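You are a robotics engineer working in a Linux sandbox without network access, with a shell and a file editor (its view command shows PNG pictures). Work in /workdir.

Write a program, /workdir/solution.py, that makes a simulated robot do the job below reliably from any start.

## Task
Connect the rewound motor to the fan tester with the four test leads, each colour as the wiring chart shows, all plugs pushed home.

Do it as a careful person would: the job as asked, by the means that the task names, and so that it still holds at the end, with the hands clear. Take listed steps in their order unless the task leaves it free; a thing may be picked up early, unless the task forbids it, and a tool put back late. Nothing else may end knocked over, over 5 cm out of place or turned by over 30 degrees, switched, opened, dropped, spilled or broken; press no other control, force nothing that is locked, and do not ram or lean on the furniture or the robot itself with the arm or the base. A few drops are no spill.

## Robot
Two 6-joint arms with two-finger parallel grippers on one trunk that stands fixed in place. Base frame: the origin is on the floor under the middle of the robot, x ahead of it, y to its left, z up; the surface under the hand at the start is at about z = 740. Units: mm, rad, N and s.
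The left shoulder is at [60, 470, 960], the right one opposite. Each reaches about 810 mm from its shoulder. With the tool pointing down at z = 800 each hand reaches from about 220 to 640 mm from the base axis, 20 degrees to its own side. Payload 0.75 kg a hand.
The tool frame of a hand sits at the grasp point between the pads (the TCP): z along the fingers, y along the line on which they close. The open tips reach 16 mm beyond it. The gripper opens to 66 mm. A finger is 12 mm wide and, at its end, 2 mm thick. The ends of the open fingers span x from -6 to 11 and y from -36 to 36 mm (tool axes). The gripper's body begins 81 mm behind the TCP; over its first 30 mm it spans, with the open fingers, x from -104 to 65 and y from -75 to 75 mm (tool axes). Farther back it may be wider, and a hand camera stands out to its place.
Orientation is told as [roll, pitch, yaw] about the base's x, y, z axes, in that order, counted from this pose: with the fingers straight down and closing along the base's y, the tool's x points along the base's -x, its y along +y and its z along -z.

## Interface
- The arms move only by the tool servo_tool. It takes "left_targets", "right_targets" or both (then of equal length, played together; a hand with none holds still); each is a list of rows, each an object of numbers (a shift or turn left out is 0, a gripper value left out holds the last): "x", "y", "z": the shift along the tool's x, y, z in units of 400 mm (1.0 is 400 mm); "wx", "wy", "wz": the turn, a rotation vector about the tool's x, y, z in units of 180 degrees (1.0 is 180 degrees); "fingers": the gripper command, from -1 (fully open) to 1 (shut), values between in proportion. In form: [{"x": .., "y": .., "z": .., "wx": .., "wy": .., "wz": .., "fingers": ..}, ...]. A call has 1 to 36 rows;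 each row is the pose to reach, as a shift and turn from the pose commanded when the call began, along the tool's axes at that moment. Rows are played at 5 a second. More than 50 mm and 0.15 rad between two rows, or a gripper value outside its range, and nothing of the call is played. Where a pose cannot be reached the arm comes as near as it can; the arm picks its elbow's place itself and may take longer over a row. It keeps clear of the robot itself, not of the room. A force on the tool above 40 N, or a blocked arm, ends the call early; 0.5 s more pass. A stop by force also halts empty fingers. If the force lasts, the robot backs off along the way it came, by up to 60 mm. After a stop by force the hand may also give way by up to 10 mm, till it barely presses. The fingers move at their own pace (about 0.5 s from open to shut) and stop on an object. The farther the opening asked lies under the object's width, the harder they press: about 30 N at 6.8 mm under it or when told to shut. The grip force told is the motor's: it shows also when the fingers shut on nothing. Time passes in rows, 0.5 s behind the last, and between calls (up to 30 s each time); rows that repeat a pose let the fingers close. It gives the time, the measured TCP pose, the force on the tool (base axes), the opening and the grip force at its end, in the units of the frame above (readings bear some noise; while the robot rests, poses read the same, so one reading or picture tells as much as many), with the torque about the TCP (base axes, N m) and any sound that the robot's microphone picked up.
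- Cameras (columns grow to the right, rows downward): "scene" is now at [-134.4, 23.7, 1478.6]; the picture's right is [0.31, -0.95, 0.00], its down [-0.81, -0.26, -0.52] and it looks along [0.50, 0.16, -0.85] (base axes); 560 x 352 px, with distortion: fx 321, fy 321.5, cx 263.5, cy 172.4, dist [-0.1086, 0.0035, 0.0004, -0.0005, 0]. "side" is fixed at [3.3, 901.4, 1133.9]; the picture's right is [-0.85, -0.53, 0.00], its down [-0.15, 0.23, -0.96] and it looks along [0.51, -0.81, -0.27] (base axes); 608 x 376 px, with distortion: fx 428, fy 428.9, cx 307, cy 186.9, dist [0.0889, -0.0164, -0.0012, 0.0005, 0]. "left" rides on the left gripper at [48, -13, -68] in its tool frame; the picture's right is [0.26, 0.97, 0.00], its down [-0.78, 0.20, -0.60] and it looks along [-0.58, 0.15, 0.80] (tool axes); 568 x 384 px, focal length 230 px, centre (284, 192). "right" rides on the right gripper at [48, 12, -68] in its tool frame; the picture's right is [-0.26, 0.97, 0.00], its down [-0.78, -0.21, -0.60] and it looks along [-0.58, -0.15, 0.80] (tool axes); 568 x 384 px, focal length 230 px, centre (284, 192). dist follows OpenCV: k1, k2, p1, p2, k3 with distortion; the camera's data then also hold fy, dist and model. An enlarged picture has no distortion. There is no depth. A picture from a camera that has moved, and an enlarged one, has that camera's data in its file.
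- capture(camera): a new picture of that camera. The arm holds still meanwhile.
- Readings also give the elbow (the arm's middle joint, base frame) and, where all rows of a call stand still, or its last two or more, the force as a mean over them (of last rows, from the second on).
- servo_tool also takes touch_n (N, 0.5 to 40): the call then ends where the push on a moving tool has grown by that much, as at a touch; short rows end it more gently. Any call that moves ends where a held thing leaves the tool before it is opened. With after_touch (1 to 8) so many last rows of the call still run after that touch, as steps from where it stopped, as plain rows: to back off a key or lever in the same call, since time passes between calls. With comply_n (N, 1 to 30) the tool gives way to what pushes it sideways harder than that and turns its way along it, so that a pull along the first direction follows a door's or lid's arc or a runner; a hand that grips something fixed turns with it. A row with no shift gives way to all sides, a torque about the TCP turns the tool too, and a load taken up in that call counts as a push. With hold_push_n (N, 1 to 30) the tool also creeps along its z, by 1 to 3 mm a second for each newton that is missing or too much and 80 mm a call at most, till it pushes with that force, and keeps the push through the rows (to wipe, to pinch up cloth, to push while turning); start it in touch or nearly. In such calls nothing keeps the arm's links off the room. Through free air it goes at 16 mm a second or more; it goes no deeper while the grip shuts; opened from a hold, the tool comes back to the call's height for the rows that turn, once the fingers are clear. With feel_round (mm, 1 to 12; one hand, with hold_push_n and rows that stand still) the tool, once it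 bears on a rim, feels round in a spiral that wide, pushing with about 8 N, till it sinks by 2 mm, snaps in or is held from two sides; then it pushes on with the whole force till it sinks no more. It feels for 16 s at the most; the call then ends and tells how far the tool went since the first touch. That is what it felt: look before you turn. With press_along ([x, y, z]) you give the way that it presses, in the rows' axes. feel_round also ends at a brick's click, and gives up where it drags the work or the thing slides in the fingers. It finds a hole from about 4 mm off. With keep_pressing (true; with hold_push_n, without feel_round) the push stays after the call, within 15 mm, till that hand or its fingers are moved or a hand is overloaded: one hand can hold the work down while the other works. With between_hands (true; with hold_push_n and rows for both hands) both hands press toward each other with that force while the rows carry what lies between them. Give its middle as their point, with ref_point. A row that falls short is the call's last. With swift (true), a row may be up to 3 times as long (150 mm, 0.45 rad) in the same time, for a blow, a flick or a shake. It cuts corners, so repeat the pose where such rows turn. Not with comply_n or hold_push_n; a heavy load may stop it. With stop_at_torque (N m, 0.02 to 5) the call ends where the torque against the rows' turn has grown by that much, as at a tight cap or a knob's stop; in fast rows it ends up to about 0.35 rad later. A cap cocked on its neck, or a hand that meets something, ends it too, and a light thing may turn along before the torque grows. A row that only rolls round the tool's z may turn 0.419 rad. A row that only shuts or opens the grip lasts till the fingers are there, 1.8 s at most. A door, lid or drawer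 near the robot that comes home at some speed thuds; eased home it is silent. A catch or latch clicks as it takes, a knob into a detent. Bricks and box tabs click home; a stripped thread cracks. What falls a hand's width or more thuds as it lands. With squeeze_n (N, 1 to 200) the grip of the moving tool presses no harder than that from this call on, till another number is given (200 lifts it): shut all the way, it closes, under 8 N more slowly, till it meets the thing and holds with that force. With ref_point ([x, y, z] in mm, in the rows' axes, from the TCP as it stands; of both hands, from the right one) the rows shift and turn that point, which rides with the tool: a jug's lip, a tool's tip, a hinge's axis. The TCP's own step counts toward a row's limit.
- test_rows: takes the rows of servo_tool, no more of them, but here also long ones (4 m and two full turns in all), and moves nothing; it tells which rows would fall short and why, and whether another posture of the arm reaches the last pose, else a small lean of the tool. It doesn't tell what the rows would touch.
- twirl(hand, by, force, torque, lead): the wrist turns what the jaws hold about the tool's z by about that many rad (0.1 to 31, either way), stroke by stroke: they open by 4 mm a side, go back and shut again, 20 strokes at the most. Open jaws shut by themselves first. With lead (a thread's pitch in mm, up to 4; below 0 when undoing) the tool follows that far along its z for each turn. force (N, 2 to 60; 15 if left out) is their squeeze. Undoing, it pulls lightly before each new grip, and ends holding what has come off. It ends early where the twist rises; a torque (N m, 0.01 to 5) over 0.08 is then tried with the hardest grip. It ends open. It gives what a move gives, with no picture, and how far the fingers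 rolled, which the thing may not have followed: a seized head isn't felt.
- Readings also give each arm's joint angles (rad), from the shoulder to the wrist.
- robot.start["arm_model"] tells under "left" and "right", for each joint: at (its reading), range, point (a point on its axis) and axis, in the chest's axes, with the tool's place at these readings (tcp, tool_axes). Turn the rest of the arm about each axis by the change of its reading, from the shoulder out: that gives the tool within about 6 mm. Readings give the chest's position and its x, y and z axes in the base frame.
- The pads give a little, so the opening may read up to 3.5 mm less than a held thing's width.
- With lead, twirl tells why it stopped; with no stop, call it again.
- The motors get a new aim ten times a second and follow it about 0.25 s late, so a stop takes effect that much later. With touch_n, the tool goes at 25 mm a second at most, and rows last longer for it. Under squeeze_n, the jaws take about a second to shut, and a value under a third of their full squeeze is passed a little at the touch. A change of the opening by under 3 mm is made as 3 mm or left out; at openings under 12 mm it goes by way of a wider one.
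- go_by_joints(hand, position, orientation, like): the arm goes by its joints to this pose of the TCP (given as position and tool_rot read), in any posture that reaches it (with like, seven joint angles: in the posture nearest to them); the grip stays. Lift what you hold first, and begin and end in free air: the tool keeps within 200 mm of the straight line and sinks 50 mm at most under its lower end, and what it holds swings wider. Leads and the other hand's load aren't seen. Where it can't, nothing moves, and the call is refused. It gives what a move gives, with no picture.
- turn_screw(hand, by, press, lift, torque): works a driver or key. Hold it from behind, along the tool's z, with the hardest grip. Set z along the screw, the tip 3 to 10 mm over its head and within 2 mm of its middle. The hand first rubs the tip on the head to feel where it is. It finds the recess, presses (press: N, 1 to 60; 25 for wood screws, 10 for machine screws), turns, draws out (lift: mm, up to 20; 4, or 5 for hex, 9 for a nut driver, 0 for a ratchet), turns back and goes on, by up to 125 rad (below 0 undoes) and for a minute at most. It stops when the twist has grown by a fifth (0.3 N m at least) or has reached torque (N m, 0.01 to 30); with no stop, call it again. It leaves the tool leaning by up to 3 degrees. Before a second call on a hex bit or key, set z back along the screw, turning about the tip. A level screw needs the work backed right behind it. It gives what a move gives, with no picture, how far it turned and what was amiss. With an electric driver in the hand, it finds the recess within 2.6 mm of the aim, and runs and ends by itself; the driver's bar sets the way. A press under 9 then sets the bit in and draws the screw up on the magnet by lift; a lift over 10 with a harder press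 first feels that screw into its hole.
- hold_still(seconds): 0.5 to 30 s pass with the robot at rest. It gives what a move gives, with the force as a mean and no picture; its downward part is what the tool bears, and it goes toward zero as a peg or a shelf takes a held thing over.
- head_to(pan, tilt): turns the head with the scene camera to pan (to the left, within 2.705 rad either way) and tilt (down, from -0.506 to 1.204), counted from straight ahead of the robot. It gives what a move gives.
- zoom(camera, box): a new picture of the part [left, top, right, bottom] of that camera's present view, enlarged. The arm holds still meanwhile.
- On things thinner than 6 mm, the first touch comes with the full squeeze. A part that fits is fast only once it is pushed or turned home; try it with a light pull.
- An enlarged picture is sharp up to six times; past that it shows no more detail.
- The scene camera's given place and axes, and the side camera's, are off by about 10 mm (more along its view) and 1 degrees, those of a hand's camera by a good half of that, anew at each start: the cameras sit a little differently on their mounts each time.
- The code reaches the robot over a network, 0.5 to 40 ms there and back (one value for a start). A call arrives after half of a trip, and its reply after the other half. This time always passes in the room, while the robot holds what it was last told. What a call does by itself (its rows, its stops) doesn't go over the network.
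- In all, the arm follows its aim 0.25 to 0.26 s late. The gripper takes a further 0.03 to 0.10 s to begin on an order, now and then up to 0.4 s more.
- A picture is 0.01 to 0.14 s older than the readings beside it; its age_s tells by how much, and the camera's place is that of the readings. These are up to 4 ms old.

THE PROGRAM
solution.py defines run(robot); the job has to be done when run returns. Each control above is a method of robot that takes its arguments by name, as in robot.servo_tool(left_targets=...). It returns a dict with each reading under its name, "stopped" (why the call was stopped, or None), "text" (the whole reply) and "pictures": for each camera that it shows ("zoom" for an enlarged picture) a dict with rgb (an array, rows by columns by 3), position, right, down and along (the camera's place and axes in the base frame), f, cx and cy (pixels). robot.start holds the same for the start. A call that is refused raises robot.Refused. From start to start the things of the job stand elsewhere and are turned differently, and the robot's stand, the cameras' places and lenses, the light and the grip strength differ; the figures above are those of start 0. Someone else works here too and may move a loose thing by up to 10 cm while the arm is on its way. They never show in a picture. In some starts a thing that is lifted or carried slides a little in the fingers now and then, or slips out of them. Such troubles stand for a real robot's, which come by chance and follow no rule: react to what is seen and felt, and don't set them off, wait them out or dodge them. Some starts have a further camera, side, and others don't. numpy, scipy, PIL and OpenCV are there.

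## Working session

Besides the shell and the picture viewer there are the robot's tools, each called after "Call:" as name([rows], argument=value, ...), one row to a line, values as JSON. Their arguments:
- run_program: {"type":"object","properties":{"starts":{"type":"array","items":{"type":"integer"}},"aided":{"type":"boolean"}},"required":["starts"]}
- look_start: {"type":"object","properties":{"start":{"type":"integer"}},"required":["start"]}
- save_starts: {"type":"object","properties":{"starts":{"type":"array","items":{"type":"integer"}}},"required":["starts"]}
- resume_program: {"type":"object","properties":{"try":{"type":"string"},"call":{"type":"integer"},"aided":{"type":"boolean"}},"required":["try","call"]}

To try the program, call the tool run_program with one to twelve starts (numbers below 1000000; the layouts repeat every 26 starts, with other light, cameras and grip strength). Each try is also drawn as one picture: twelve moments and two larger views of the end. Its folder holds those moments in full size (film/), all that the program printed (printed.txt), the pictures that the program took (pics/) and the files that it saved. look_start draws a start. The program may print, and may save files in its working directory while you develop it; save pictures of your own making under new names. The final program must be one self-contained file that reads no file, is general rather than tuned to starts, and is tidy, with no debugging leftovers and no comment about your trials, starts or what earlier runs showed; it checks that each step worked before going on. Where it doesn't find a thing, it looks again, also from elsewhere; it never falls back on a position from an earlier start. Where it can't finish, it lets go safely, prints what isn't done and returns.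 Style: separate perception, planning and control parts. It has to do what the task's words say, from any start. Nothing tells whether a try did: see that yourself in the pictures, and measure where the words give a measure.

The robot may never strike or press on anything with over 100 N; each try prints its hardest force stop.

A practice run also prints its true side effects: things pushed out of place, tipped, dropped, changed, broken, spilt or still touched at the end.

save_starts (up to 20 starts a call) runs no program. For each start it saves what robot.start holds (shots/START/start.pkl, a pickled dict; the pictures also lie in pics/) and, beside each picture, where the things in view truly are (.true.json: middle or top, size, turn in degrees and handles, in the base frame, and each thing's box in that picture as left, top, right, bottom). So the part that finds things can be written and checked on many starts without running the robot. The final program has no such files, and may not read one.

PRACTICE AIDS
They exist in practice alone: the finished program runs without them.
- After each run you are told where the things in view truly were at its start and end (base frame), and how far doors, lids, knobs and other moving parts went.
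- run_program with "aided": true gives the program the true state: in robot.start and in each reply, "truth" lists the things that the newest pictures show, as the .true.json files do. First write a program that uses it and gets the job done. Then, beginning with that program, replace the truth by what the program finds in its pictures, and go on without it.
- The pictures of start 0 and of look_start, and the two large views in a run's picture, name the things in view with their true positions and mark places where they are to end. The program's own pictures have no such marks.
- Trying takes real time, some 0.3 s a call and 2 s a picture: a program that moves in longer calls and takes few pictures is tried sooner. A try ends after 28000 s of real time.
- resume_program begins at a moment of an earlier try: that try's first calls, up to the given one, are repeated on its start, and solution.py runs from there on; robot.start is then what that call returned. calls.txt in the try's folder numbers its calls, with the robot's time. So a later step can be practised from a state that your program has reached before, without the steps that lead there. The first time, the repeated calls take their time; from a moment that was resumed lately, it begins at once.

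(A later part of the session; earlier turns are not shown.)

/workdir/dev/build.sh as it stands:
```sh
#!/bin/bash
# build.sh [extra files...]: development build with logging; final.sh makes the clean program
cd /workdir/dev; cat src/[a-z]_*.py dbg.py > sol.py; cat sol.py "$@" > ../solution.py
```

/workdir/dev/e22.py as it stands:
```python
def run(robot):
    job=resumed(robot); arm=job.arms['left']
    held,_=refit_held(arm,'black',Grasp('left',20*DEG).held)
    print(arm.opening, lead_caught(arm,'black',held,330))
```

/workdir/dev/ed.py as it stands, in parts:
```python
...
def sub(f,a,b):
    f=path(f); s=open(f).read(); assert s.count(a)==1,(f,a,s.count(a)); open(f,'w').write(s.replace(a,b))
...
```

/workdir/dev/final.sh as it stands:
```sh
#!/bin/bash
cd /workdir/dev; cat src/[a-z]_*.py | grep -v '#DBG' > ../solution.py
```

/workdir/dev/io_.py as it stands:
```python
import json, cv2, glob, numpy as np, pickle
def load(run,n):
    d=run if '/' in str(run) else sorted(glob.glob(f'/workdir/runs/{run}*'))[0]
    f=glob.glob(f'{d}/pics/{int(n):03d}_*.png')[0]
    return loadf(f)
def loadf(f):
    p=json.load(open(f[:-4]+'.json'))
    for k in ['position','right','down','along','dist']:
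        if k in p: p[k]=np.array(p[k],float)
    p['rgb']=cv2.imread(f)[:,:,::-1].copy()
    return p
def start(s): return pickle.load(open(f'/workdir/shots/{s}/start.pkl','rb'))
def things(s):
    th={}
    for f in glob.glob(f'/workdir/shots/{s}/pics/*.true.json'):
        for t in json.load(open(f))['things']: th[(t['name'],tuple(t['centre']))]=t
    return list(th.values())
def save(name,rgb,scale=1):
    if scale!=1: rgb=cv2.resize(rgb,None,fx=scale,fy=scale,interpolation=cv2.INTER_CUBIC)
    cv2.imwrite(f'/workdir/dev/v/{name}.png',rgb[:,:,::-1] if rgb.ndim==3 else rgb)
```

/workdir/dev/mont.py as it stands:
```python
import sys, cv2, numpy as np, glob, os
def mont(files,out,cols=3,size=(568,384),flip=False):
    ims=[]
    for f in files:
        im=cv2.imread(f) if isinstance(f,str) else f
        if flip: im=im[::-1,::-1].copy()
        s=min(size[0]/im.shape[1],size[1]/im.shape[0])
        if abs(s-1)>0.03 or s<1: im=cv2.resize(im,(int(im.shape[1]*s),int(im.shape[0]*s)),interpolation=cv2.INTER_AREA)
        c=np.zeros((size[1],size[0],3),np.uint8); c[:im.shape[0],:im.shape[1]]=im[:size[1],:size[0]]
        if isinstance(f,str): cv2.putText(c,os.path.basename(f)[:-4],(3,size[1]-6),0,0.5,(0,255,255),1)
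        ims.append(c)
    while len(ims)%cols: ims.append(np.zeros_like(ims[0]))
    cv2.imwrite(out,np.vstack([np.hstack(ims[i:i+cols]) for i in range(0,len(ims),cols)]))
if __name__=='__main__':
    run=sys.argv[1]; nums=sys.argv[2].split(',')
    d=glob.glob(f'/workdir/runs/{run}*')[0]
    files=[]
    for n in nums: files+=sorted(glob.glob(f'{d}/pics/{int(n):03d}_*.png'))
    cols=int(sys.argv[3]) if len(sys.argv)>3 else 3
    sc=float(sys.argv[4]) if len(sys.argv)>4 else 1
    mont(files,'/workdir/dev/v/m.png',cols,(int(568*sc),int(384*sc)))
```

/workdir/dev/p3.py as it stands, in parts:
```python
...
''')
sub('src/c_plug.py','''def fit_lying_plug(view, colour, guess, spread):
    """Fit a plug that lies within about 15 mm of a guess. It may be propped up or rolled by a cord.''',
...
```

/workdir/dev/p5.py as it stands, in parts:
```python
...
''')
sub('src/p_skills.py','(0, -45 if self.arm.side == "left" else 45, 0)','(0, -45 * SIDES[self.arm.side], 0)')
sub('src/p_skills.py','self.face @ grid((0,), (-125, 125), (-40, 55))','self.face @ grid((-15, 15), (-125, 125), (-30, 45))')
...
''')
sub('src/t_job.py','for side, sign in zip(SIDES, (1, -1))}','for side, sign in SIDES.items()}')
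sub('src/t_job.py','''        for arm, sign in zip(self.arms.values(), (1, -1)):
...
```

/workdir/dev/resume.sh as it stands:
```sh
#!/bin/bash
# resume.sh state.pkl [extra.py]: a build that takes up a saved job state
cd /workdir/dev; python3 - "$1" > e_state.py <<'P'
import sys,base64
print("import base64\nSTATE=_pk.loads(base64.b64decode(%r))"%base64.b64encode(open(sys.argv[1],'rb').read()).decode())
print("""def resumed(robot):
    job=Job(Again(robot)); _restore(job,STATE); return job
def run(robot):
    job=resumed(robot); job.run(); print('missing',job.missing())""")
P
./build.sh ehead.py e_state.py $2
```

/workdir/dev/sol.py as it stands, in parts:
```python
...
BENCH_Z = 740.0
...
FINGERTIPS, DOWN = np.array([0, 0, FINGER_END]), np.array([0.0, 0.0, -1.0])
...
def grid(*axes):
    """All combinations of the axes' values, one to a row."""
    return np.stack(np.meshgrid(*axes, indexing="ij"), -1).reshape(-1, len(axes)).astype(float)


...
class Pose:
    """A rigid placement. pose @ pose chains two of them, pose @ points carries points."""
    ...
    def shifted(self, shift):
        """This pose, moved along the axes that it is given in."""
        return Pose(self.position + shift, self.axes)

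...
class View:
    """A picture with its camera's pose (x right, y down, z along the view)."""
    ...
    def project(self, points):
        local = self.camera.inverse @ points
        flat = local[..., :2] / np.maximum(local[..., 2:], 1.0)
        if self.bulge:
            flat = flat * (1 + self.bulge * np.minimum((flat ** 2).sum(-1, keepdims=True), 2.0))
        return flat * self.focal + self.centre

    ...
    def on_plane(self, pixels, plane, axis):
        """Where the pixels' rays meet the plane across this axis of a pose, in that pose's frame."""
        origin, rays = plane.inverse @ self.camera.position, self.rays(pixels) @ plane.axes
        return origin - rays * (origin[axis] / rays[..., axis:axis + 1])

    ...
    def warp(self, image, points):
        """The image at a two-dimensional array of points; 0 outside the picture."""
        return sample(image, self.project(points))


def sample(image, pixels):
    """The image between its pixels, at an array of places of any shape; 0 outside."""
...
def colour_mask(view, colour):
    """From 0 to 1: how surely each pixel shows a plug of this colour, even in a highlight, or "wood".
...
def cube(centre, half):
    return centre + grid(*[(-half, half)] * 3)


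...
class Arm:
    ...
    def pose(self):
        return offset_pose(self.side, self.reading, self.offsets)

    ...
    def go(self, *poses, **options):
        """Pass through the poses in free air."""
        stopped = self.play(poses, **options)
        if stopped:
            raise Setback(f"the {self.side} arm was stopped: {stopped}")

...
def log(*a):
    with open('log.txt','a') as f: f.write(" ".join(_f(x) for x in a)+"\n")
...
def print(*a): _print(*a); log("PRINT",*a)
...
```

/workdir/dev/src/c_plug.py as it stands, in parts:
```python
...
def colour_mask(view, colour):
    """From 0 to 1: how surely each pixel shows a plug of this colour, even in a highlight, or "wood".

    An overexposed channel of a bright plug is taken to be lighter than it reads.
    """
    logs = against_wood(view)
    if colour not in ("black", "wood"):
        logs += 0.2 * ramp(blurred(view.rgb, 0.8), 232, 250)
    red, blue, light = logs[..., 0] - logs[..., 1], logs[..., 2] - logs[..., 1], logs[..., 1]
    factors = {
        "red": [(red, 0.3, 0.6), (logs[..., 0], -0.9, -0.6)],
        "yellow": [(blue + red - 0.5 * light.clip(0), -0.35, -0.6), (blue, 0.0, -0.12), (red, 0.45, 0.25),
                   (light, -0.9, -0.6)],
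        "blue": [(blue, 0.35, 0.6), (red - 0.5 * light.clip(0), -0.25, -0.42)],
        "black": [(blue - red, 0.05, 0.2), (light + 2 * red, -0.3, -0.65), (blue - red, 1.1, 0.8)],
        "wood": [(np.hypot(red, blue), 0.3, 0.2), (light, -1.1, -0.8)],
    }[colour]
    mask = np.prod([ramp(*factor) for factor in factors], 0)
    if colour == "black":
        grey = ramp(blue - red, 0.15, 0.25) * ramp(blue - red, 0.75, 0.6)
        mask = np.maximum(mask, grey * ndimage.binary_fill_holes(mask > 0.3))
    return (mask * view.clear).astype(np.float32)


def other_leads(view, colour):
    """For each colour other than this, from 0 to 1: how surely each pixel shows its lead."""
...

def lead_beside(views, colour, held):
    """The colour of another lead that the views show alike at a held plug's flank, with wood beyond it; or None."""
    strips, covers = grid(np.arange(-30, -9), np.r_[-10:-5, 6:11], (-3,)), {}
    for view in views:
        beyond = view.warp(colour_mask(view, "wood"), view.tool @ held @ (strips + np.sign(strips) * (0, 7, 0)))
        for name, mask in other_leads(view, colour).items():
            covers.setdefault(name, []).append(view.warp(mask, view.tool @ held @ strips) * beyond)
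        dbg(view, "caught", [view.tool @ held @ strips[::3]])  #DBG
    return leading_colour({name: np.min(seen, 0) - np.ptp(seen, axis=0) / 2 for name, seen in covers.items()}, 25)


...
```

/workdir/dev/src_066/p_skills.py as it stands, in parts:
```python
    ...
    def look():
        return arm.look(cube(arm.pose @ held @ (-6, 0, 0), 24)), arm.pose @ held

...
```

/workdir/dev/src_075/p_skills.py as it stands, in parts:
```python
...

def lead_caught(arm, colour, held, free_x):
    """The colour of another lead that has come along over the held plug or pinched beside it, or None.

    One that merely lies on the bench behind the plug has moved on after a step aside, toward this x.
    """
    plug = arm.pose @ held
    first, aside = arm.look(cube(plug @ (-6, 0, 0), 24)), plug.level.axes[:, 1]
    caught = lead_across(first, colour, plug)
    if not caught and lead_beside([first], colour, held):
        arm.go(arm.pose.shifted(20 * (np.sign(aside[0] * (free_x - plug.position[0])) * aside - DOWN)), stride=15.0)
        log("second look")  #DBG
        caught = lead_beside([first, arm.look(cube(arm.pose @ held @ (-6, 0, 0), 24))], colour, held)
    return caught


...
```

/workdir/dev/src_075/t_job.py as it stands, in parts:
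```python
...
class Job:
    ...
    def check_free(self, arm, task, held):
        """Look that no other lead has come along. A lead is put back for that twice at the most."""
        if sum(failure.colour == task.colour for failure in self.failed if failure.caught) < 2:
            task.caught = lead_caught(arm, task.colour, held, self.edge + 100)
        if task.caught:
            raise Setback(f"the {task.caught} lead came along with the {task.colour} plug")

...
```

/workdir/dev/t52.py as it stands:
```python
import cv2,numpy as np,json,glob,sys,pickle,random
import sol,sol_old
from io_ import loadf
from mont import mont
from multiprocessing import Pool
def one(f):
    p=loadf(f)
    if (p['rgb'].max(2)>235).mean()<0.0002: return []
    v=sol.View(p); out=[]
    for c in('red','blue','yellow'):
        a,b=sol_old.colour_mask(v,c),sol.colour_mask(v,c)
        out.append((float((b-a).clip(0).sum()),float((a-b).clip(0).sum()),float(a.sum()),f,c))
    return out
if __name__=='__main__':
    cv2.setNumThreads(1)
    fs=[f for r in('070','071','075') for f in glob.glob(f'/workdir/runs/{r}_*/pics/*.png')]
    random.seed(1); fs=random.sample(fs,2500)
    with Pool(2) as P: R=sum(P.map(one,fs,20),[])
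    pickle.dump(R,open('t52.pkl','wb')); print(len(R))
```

View /workdir/dev/v/a.jpg

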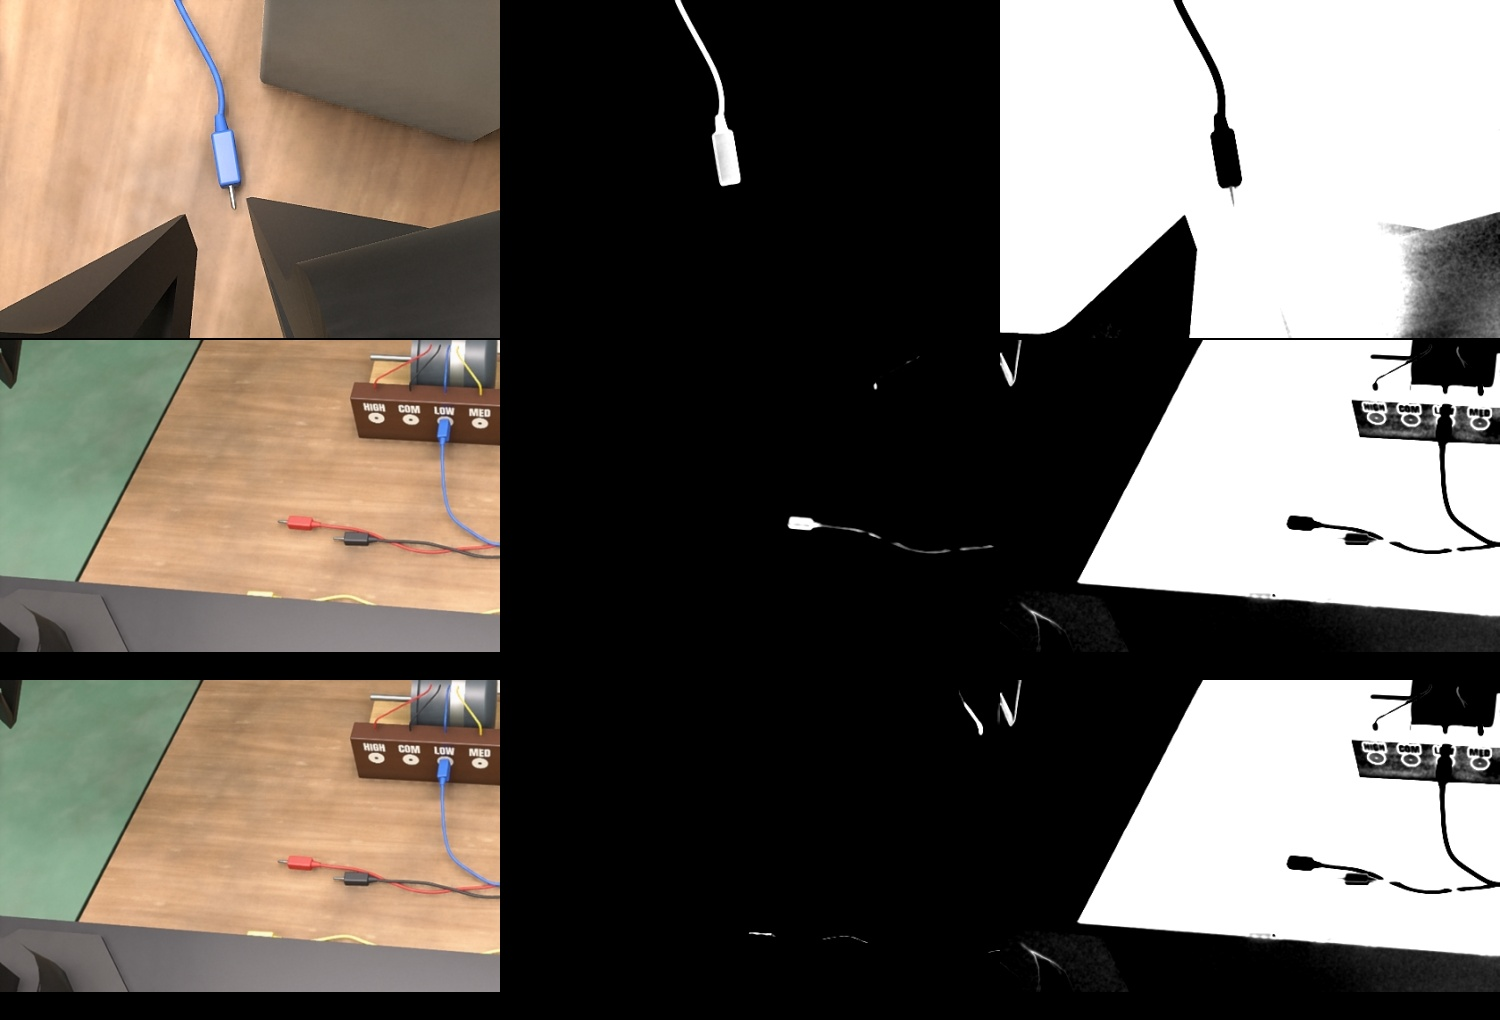

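```bash
cd /workdir/dev; cat > t53.py <<'E'
import cv2,numpy as np,pickle,sys
import sol,sol_old
from io_ import loadf
from mont import mont
R=pickle.load(open('t52.pkl','rb')); ims=[]
for c in('red','blue','yellow'):
    for k in(0,1):
        seen=set(); n=0
        for r in sorted((r for r in R if r[4]==c),key=lambda r:-r[k]):
            run=r[3].split('/')[3]
            if run in seen or r[k]<30: continue
            seen.add(run); print(c,k,np.round(r[:3]),r[3]); v=sol.View(loadf(r[3])); a,b=sol_old.colour_mask(v,c),sol.colour_mask(v,c)
            ims+=[np.uint8(v.rgb[...,::-1]),np.uint8(np.dstack([np.minimum(a,b),b,a])*255)]; n+=1
            if n==(4 if k==0 else 2): break
mont(ims,'v/a.jpg',6,(280,190))
E
python3 t53.py
```

```text
red 0 [ 639.    0. 7754.] /workdir/runs/071_start10406/pics/135_zoom.png
red 0 [ 458.    0. 2261.] /workdir/runs/070_start7801/pics/068_zoom.png
red 0 [ 342.    0. 3417.] /workdir/runs/075_start13009/pics/661_zoom.png
red 0 [ 270.    0. 1672.] /workdir/runs/075_start13013/pics/194_zoom.png
blue 0 [ 3806.     0. 14522.] /workdir/runs/071_start10409/pics/154_zoom.png
blue 0 [ 3491.     0. 13381.] /workdir/runs/070_start7809/pics/155_zoom.png
blue 0 [2918.    0. 7204.] /workdir/runs/071_start10406/pics/135_zoom.png
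blue 0 [ 2437.     0. 19535.] /workdir/runs/075_start13013/pics/138_zoom.png
blue 1 [ 230. 1068. 8689.] /workdir/runs/075_start13009/pics/293_zoom.png
blue 1 [ 177.  341. 9633.] /workdir/runs/071_start10413/pics/291_zoom.png
yellow 0 [2650.   15. 5805.] /workdir/runs/070_start7807/pics/536_zoom.png
yellow 0 [1923.    0. 1180.] /workdir/runs/075_start13019/pics/323_zoom.png
yellow 0 [1902.    0.    0.] /workdir/runs/070_start7802/pics/062_zoom.png
yellow 0 [1818.   47. 7321.] /workdir/runs/075_start13009/pics/466_zoom.png
yellow 1 [    0.   278. 11733.] /workdir/runs/070_start7802/pics/488_zoom.png
yellow 1 [  53.  277. 2614.] /workdir/runs/071_start10412/pics/000_left.png
```

View /workdir/dev/v/a.jpg

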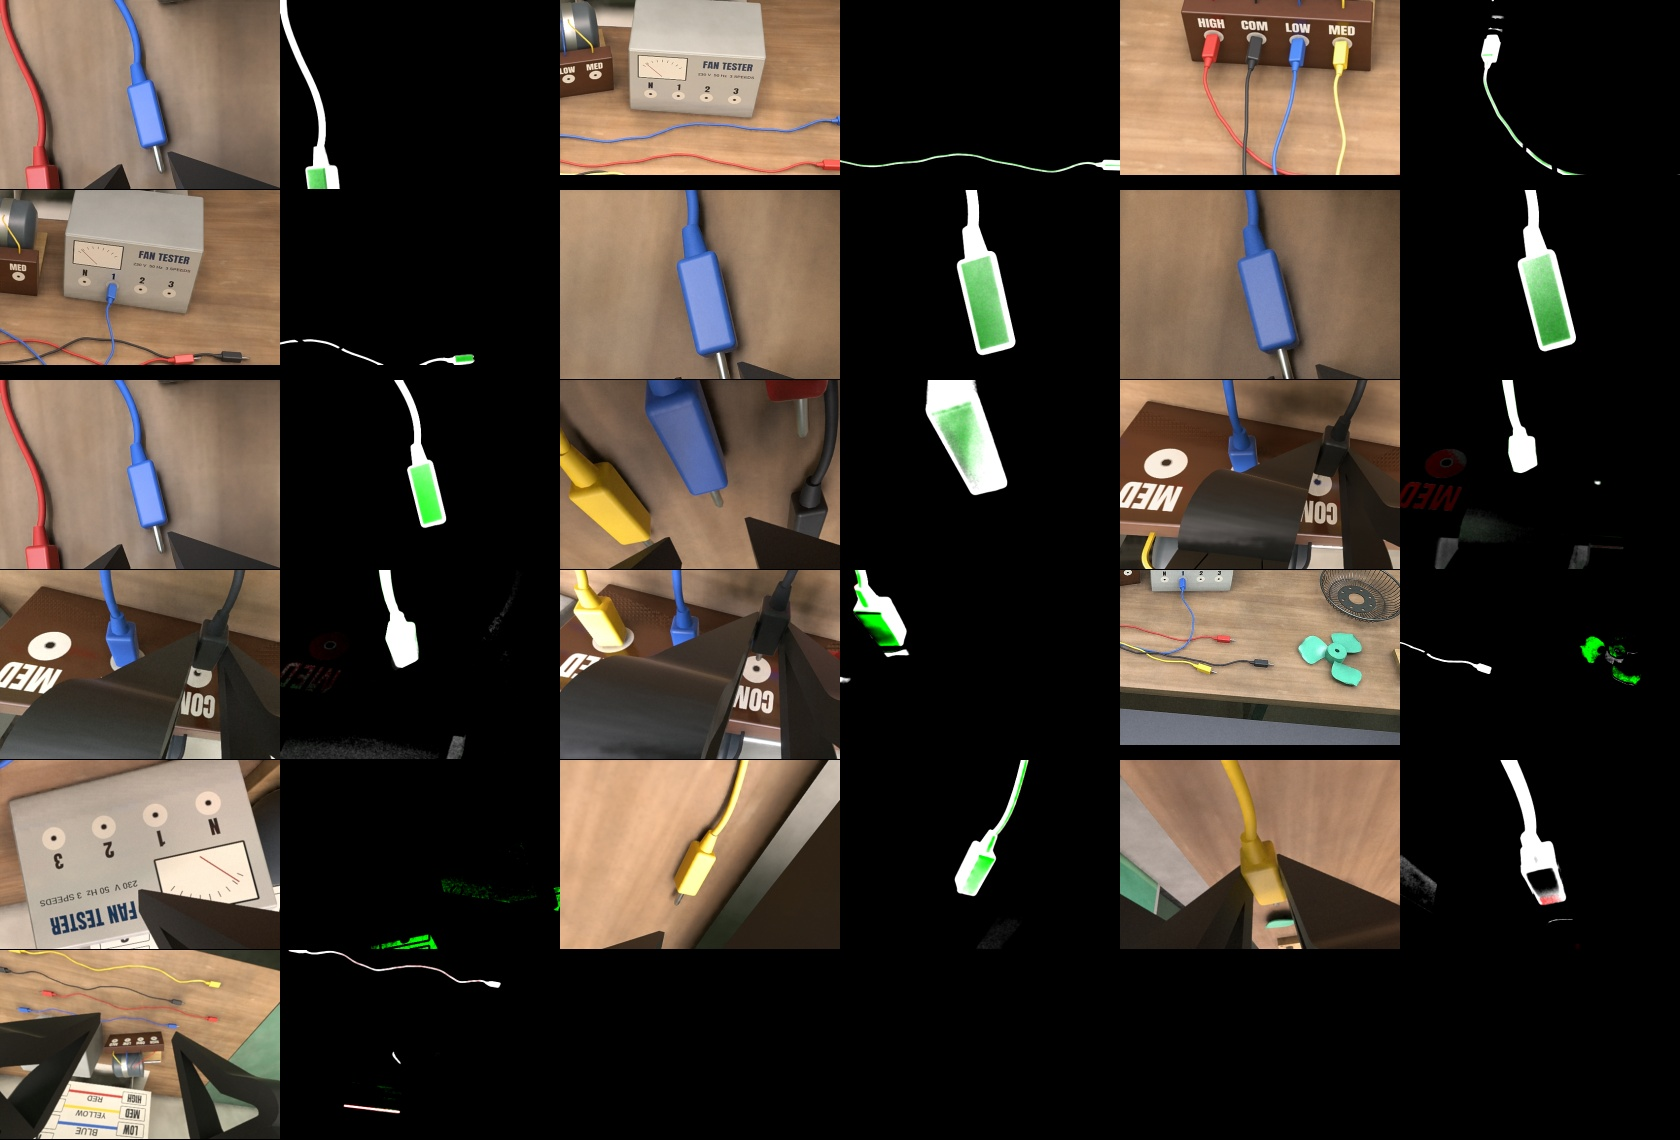

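```bash
cd /workdir/dev; python3 - <<'E'
from ed import sub
sub('src/c_plug.py','''                   (light, -0.9, -0.6)],''','''                   (red, -0.6, -0.42), (light, -0.9, -0.6)],''')
sub('src/c_plug.py','''def lead_beside(views, colour, held):
    """The colour of another lead that the views show alike at a held plug's flank, with wood beyond it; or None."""
    strips, covers = grid(np.arange(-30, -9), np.r_[-10:-5, 6:11], (-3,)), {}
    for view in views:
        beyond = view.warp(colour_mask(view, "wood"), view.tool @ held @ (strips + np.sign(strips) * (0, 7, 0)))
        for name, mask in other_leads(view, colour).items():
            covers.setdefault(name, []).append(view.warp(mask, view.tool @ held @ strips) * beyond)
''','''def lead_beside(views, colour, held, edge):
    """The colour of another lead that the views show alike at a held plug's flank, or None.

    Only what is seen against the bench top counts, not the dark beyond its front edge.
    """
    strips, covers = grid(np.arange(-30, -9), np.r_[-10:-5, 6:11], (-3,)), {}
    for view in views:
        pixels = view.project(view.tool @ held @ strips)
        backed = view.warp(colour_mask(view, "wood"), view.tool @ held @ (strips + np.sign(strips) * (0, 7, 0)))
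        backed *= view.on_plane(pixels, Pose((0, 0, BENCH_Z)), 2)[:, 0] > edge + 10
        for name, mask in other_leads(view, colour).items():
            covers.setdefault(name, []).append(sample(mask, pixels) * backed)
''')
sub('src/p_skills.py','''def lead_caught(arm, colour, held, free_x):
    """The colour of another lead that has come along over the held plug or pinched beside it, or None.

    One that merely lies on the bench behind the plug has moved on after a step aside, toward this x.
    """''','''def lead_caught(arm, colour, held, edge):
    """The colour of another lead that has come along over the held plug or pinched beside it, or None.

    One that merely lies on the bench behind the plug has moved on after a step aside, toward the free bench.
    """''')
sub('src/p_skills.py','''    if not caught and lead_beside([first], colour, held):
        arm.go(arm.pose.shifted(20 * (np.sign(aside[0] * (free_x - plug.position[0])) * aside - DOWN)), stride=15.0)
        log("second look")  #DBG
        caught = lead_beside([first, arm.look(cube(arm.pose @ held @ (-6, 0, 0), 24))], colour, held)''','''    if not caught and lead_beside([first], colour, held, edge):
        aside = aside * np.sign(aside[0] * (edge + 100 - plug.position[0]))
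        arm.go(arm.pose.shifted(20 * (aside - DOWN)), stride=15.0)
        log("second look")  #DBG
        caught = lead_beside([first, arm.look(cube(arm.pose @ held @ (-6, 0, 0), 24))], colour, held, edge)''')
sub('src/t_job.py','held, self.edge + 100)','held, self.edge)')
E
./build.sh; python3 t52.py; python3 t53.py; grep -n -B8 "came along" ../runs/075_start13002/log.txt ../runs/075_start13016/log.txt | cut -c1-200; ls ../runs/075_start13002/state* ../runs/075_start13016/state*; python3 -c "
import pickle
for f in ['../runs/071_start10414/state_112.pkl']: print(pickle.load(open(f,'rb'))['edge'])"
```

```text
4221
red 0 [ 639.    0. 7754.] /workdir/runs/071_start10406/pics/135_zoom.png
red 0 [ 458.    0. 2261.] /workdir/runs/070_start7801/pics/068_zoom.png
red 0 [ 342.    0. 3417.] /workdir/runs/075_start13009/pics/661_zoom.png
red 0 [ 270.    0. 1672.] /workdir/runs/075_start13013/pics/194_zoom.png
blue 0 [ 3806.     0. 14522.] /workdir/runs/071_start10409/pics/154_zoom.png
blue 0 [ 3491.     0. 13381.] /workdir/runs/070_start7809/pics/155_zoom.png
blue 0 [2918.    0. 7204.] /workdir/runs/071_start10406/pics/135_zoom.png
blue 0 [ 2437.     0. 19535.] /workdir/runs/075_start13013/pics/138_zoom.png
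blue 1 [ 230. 1068. 8689.] /workdir/runs/075_start13009/pics/293_zoom.png
blue 1 [ 177.  341. 9633.] /workdir/runs/071_start10413/pics/291_zoom.png
yellow 0 [2650.   15. 5805.] /workdir/runs/070_start7807/pics/536_zoom.png
yellow 0 [1902.    0.    0.] /workdir/runs/070_start7802/pics/062_zoom.png
yellow 0 [1818.   47. 7321.] /workdir/runs/075_start13009/pics/466_zoom.png
yellow 0 [1089.    0.    0.] /workdir/runs/070_start7816/pics/173_zoom.png
yellow 1 [    0.  7951. 11441.] /workdir/runs/075_start13014/pics/158_zoom.png
yellow 1 [   0. 5399. 8789.] /workdir/runs/070_start7804/pics/157_zoom.png
../runs/075_start13002/log.txt-555-astride -1.93 -3.02 0.41 [ 1.6 -1.5 15.2]
../runs/075_start13002/log.txt-556-soft width 12.90 [ 5.  -0.1 15.7]
../runs/075_start13002/log.txt-557-width 11.90 [ 4.7  0.5 19.2]
../runs/075_start13002/log.txt-558-held [-3.3  0.2  0.7][-0.   0.1 -0. ] abs [-1.4  0.2  0.3][-0.   0.1 -0. ] 0.88 58
../runs/075_start13002/log.txt-559-cover 189 ()
../runs/075_start13002/log.txt-560-cover 210 ((black 82.14))
../runs/075_start13002/log.txt-561-second look
../runs/075_start13002/log.txt-562-cover 210 ((black 54.98))
../runs/075_start13002/log.txt:563:TROUBLE the black lead came along with the yellow plug call 467
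../runs/075_start13002/log.txt-564-lay aside ([254.  388.9 743.5] 94.92)
../runs/075_start13002/log.txt-565-  land 8.00 [ 0.2 -0.1  7.7] -0.30 False
../runs/075_start13002/log.txt-566-  land 5.50 [0.2 0.2 4.6] 0.10 False
../runs/075_start13002/log.txt-567-  land 3.00 [-0.6 -0.   2.9] 0.30 False
../runs/075_start13002/log.txt-568-  land 0.50 [-0.3 -0.4  1.1] -0.20 False
../runs/075_start13002/log.txt-569-  land -2.00 [ 0.2  0.1 -1.4] 8.90 False
../runs/075_start13002/log.txt:570:PRINT Setback: the black lead came along with the yellow plug.
--
../runs/075_start13016/log.txt-576-astride -0.88 -0.71 1.62 [ 1.3 -0.2 10.1]
../runs/075_start13016/log.txt-577-soft width 12.60 [ 1.3 -0.8  7.4]
../runs/075_start13016/log.txt-578-width 11.80 [ 1.9 -0.7  8.8]
../runs/075_start13016/log.txt-579-held [-3.6  0.2  1.5][ 0.   0.8 -0. ] abs [-2.7  0.2 -0.2][ 0.   0.8 -0. ] 0.84 57
../runs/075_start13016/log.txt-580-cover 189 ()
../runs/075_start13016/log.txt-581-cover 210 ((black 88.82))
../runs/075_start13016/log.txt-582-second look
../runs/075_start13016/log.txt-583-cover 210 ((black 65.75))
../runs/075_start13016/log.txt:584:TROUBLE the black lead came along with the yellow plug call 486
../runs/075_start13016/log.txt-585-lay aside ([254.  367.1 741.7] 89.26)
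../runs/075_start13016/log.txt-586-  land 8.00 [-0.4  0.6  6.9] -0.40 False
../runs/075_start13016/log.txt-587-  land 5.50 [-0.4  0.7  5. ] -0.70 False
../runs/075_start13016/log.txt-588-  land 3.00 [-1.   0.3  2.2] 0.80 False
../runs/075_start13016/log.txt-589-  land 0.50 [-0.7  0.2  1.5] 0.60 False
../runs/075_start13016/log.txt-590-  land -2.00 [-0.   0.2 -1.5] -0.90 False
../runs/075_start13016/log.txt-591-  land -4.50 [ 0.4  0.1 -2.2] 11.40 False
../runs/075_start13016/log.txt:592:PRINT Setback: the black lead came along with the yellow plug.
../runs/075_start13002/state_122.pkl
../runs/075_start13002/state_182.pkl
../runs/075_start13002/state_262.pkl
../runs/075_start13002/state_325.pkl
../runs/075_start13002/state_386.pkl
../runs/075_start13002/state_438.pkl
../runs/075_start13002/state_480.pkl
../runs/075_start13002/state_536.pkl
../runs/075_start13016/state_113.pkl
../runs/075_start13016/state_149.pkl
../runs/075_start13016/state_213.pkl
../runs/075_start13016/state_266.pkl
../runs/075_start13016/state_323.pkl
../runs/075_start13016/state_391.pkl
../runs/075_start13016/state_458.pkl
../runs/075_start13016/state_500.pkl
../runs/075_start13016/state_563.pkl
229.0
```

View /workdir/dev/v/a.jpg

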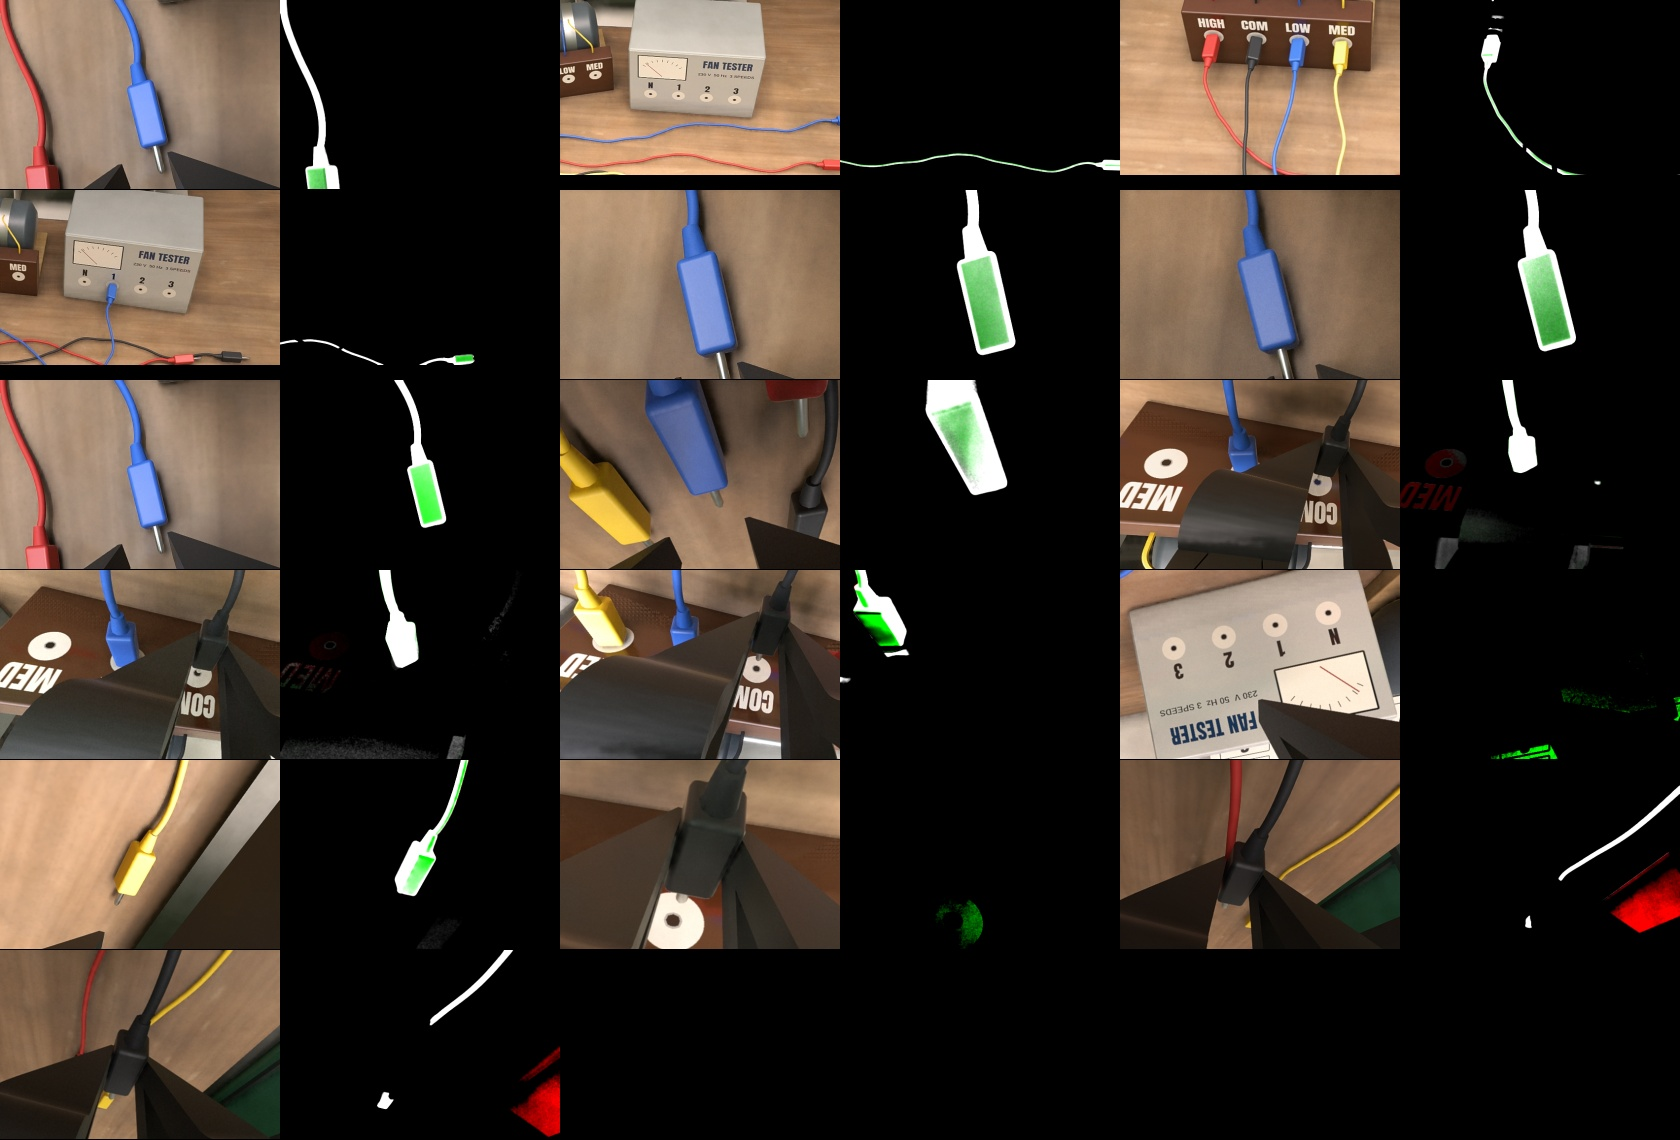

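```bash
cd /workdir/dev; sed -i 's/held,330/held,job.edge/' e22.py; ./resume.sh ../runs/071_start10414/state_112.pkl e22.py; tail -5 ../solution.py
```

```text
    job=resumed(robot); job.run(); print('missing',job.missing())
def run(robot):
    job=resumed(robot); arm=job.arms['left']
    held,_=refit_held(arm,'black',Grasp('left',20*DEG).held)
    print(arm.opening, lead_caught(arm,'black',held,job.edge))
```

Call:
resume_program(try="071_start10414", call=136)

```text
start 10414: the program ran to its end; ended at 258 s after 7 calls; force stops 0; side effects: tl black lead a is still touched; tl red lead is still touched; picture: runs/076_start10414/film.png
truly, at the start (base frame, mm): yellow test lead middle [271.0, 167.0, 743.0]; yellow test plug middle [279.0, 438.0, 746.0], turned -27.0 degrees; yellow test plug middle [262.0, -105.0, 746.0], turned -34.0 degrees; black test lead middle [367.0, 40.0, 744.0]; black test plug middle [354.0, 296.0, 746.0], turned -30.0 degrees; black test plug middle [352.0, -211.0, 746.0], turned 175.0 degrees; red test lead middle [381.0, 137.0, 742.0]; red test plug middle [364.0, 408.0, 746.0], turned -119.0 degrees; red test plug middle [401.0, -131.0, 746.0], turned 46.0 degrees; blue test lead middle [364.0, 52.0, 744.0]; blue test plug middle [420.0, 306.0, 746.0], turned -83.0 degrees; blue test plug middle [316.0, -203.0, 746.0], turned -75.0 degrees; fan tester middle [571.0, -14.0, 815.0], turned -82.0 degrees; rewound motor middle [576.0, 239.0, 805.0], turned -88.0 degrees; cabin fan rotor middle [337.0, -374.0, 754.0], turned -50.0 degrees
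truly, at the end (base frame, mm): yellow test lead middle [271.0, 167.0, 743.0]; yellow test plug middle [279.0, 438.0, 746.0], turned -27.0 degrees; yellow test plug middle [262.0, -105.0, 746.0], turned -34.0 degrees; black test lead middle [365.0, 32.0, 765.0]; black test plug middle [336.0, 271.0, 835.0], turned -49.0 degrees; black test plug middle [351.0, -217.0, 746.0], turned 163.0 degrees; red test lead middle [378.0, 127.0, 773.0]; red test plug middle [358.0, 355.0, 761.0], turned -107.0 degrees; red test plug middle [401.0, -132.0, 746.0], turned 41.0 degrees; blue test lead middle [351.0, 48.0, 762.0]; blue test plug middle [489.0, 213.0, 788.0], turned 95.0 degrees; blue test plug middle [317.0, -201.0, 746.0], turned 5.0 degrees; knurled thumb screw middle [338.0, -522.0, 757.0], turned -90.0 degrees; knurled thumb screw middle [292.0, -522.0, 757.0], turned -90.0 degrees; rewound motor middle [576.0, 239.0, 805.0], turned -88.0 degrees; cabin fan rotor middle [337.0, -374.0, 754.0], turned -50.0 degrees
12.7 red
```

```bash
cd /workdir/dev; ./build.sh
```

```text
(no output)
```

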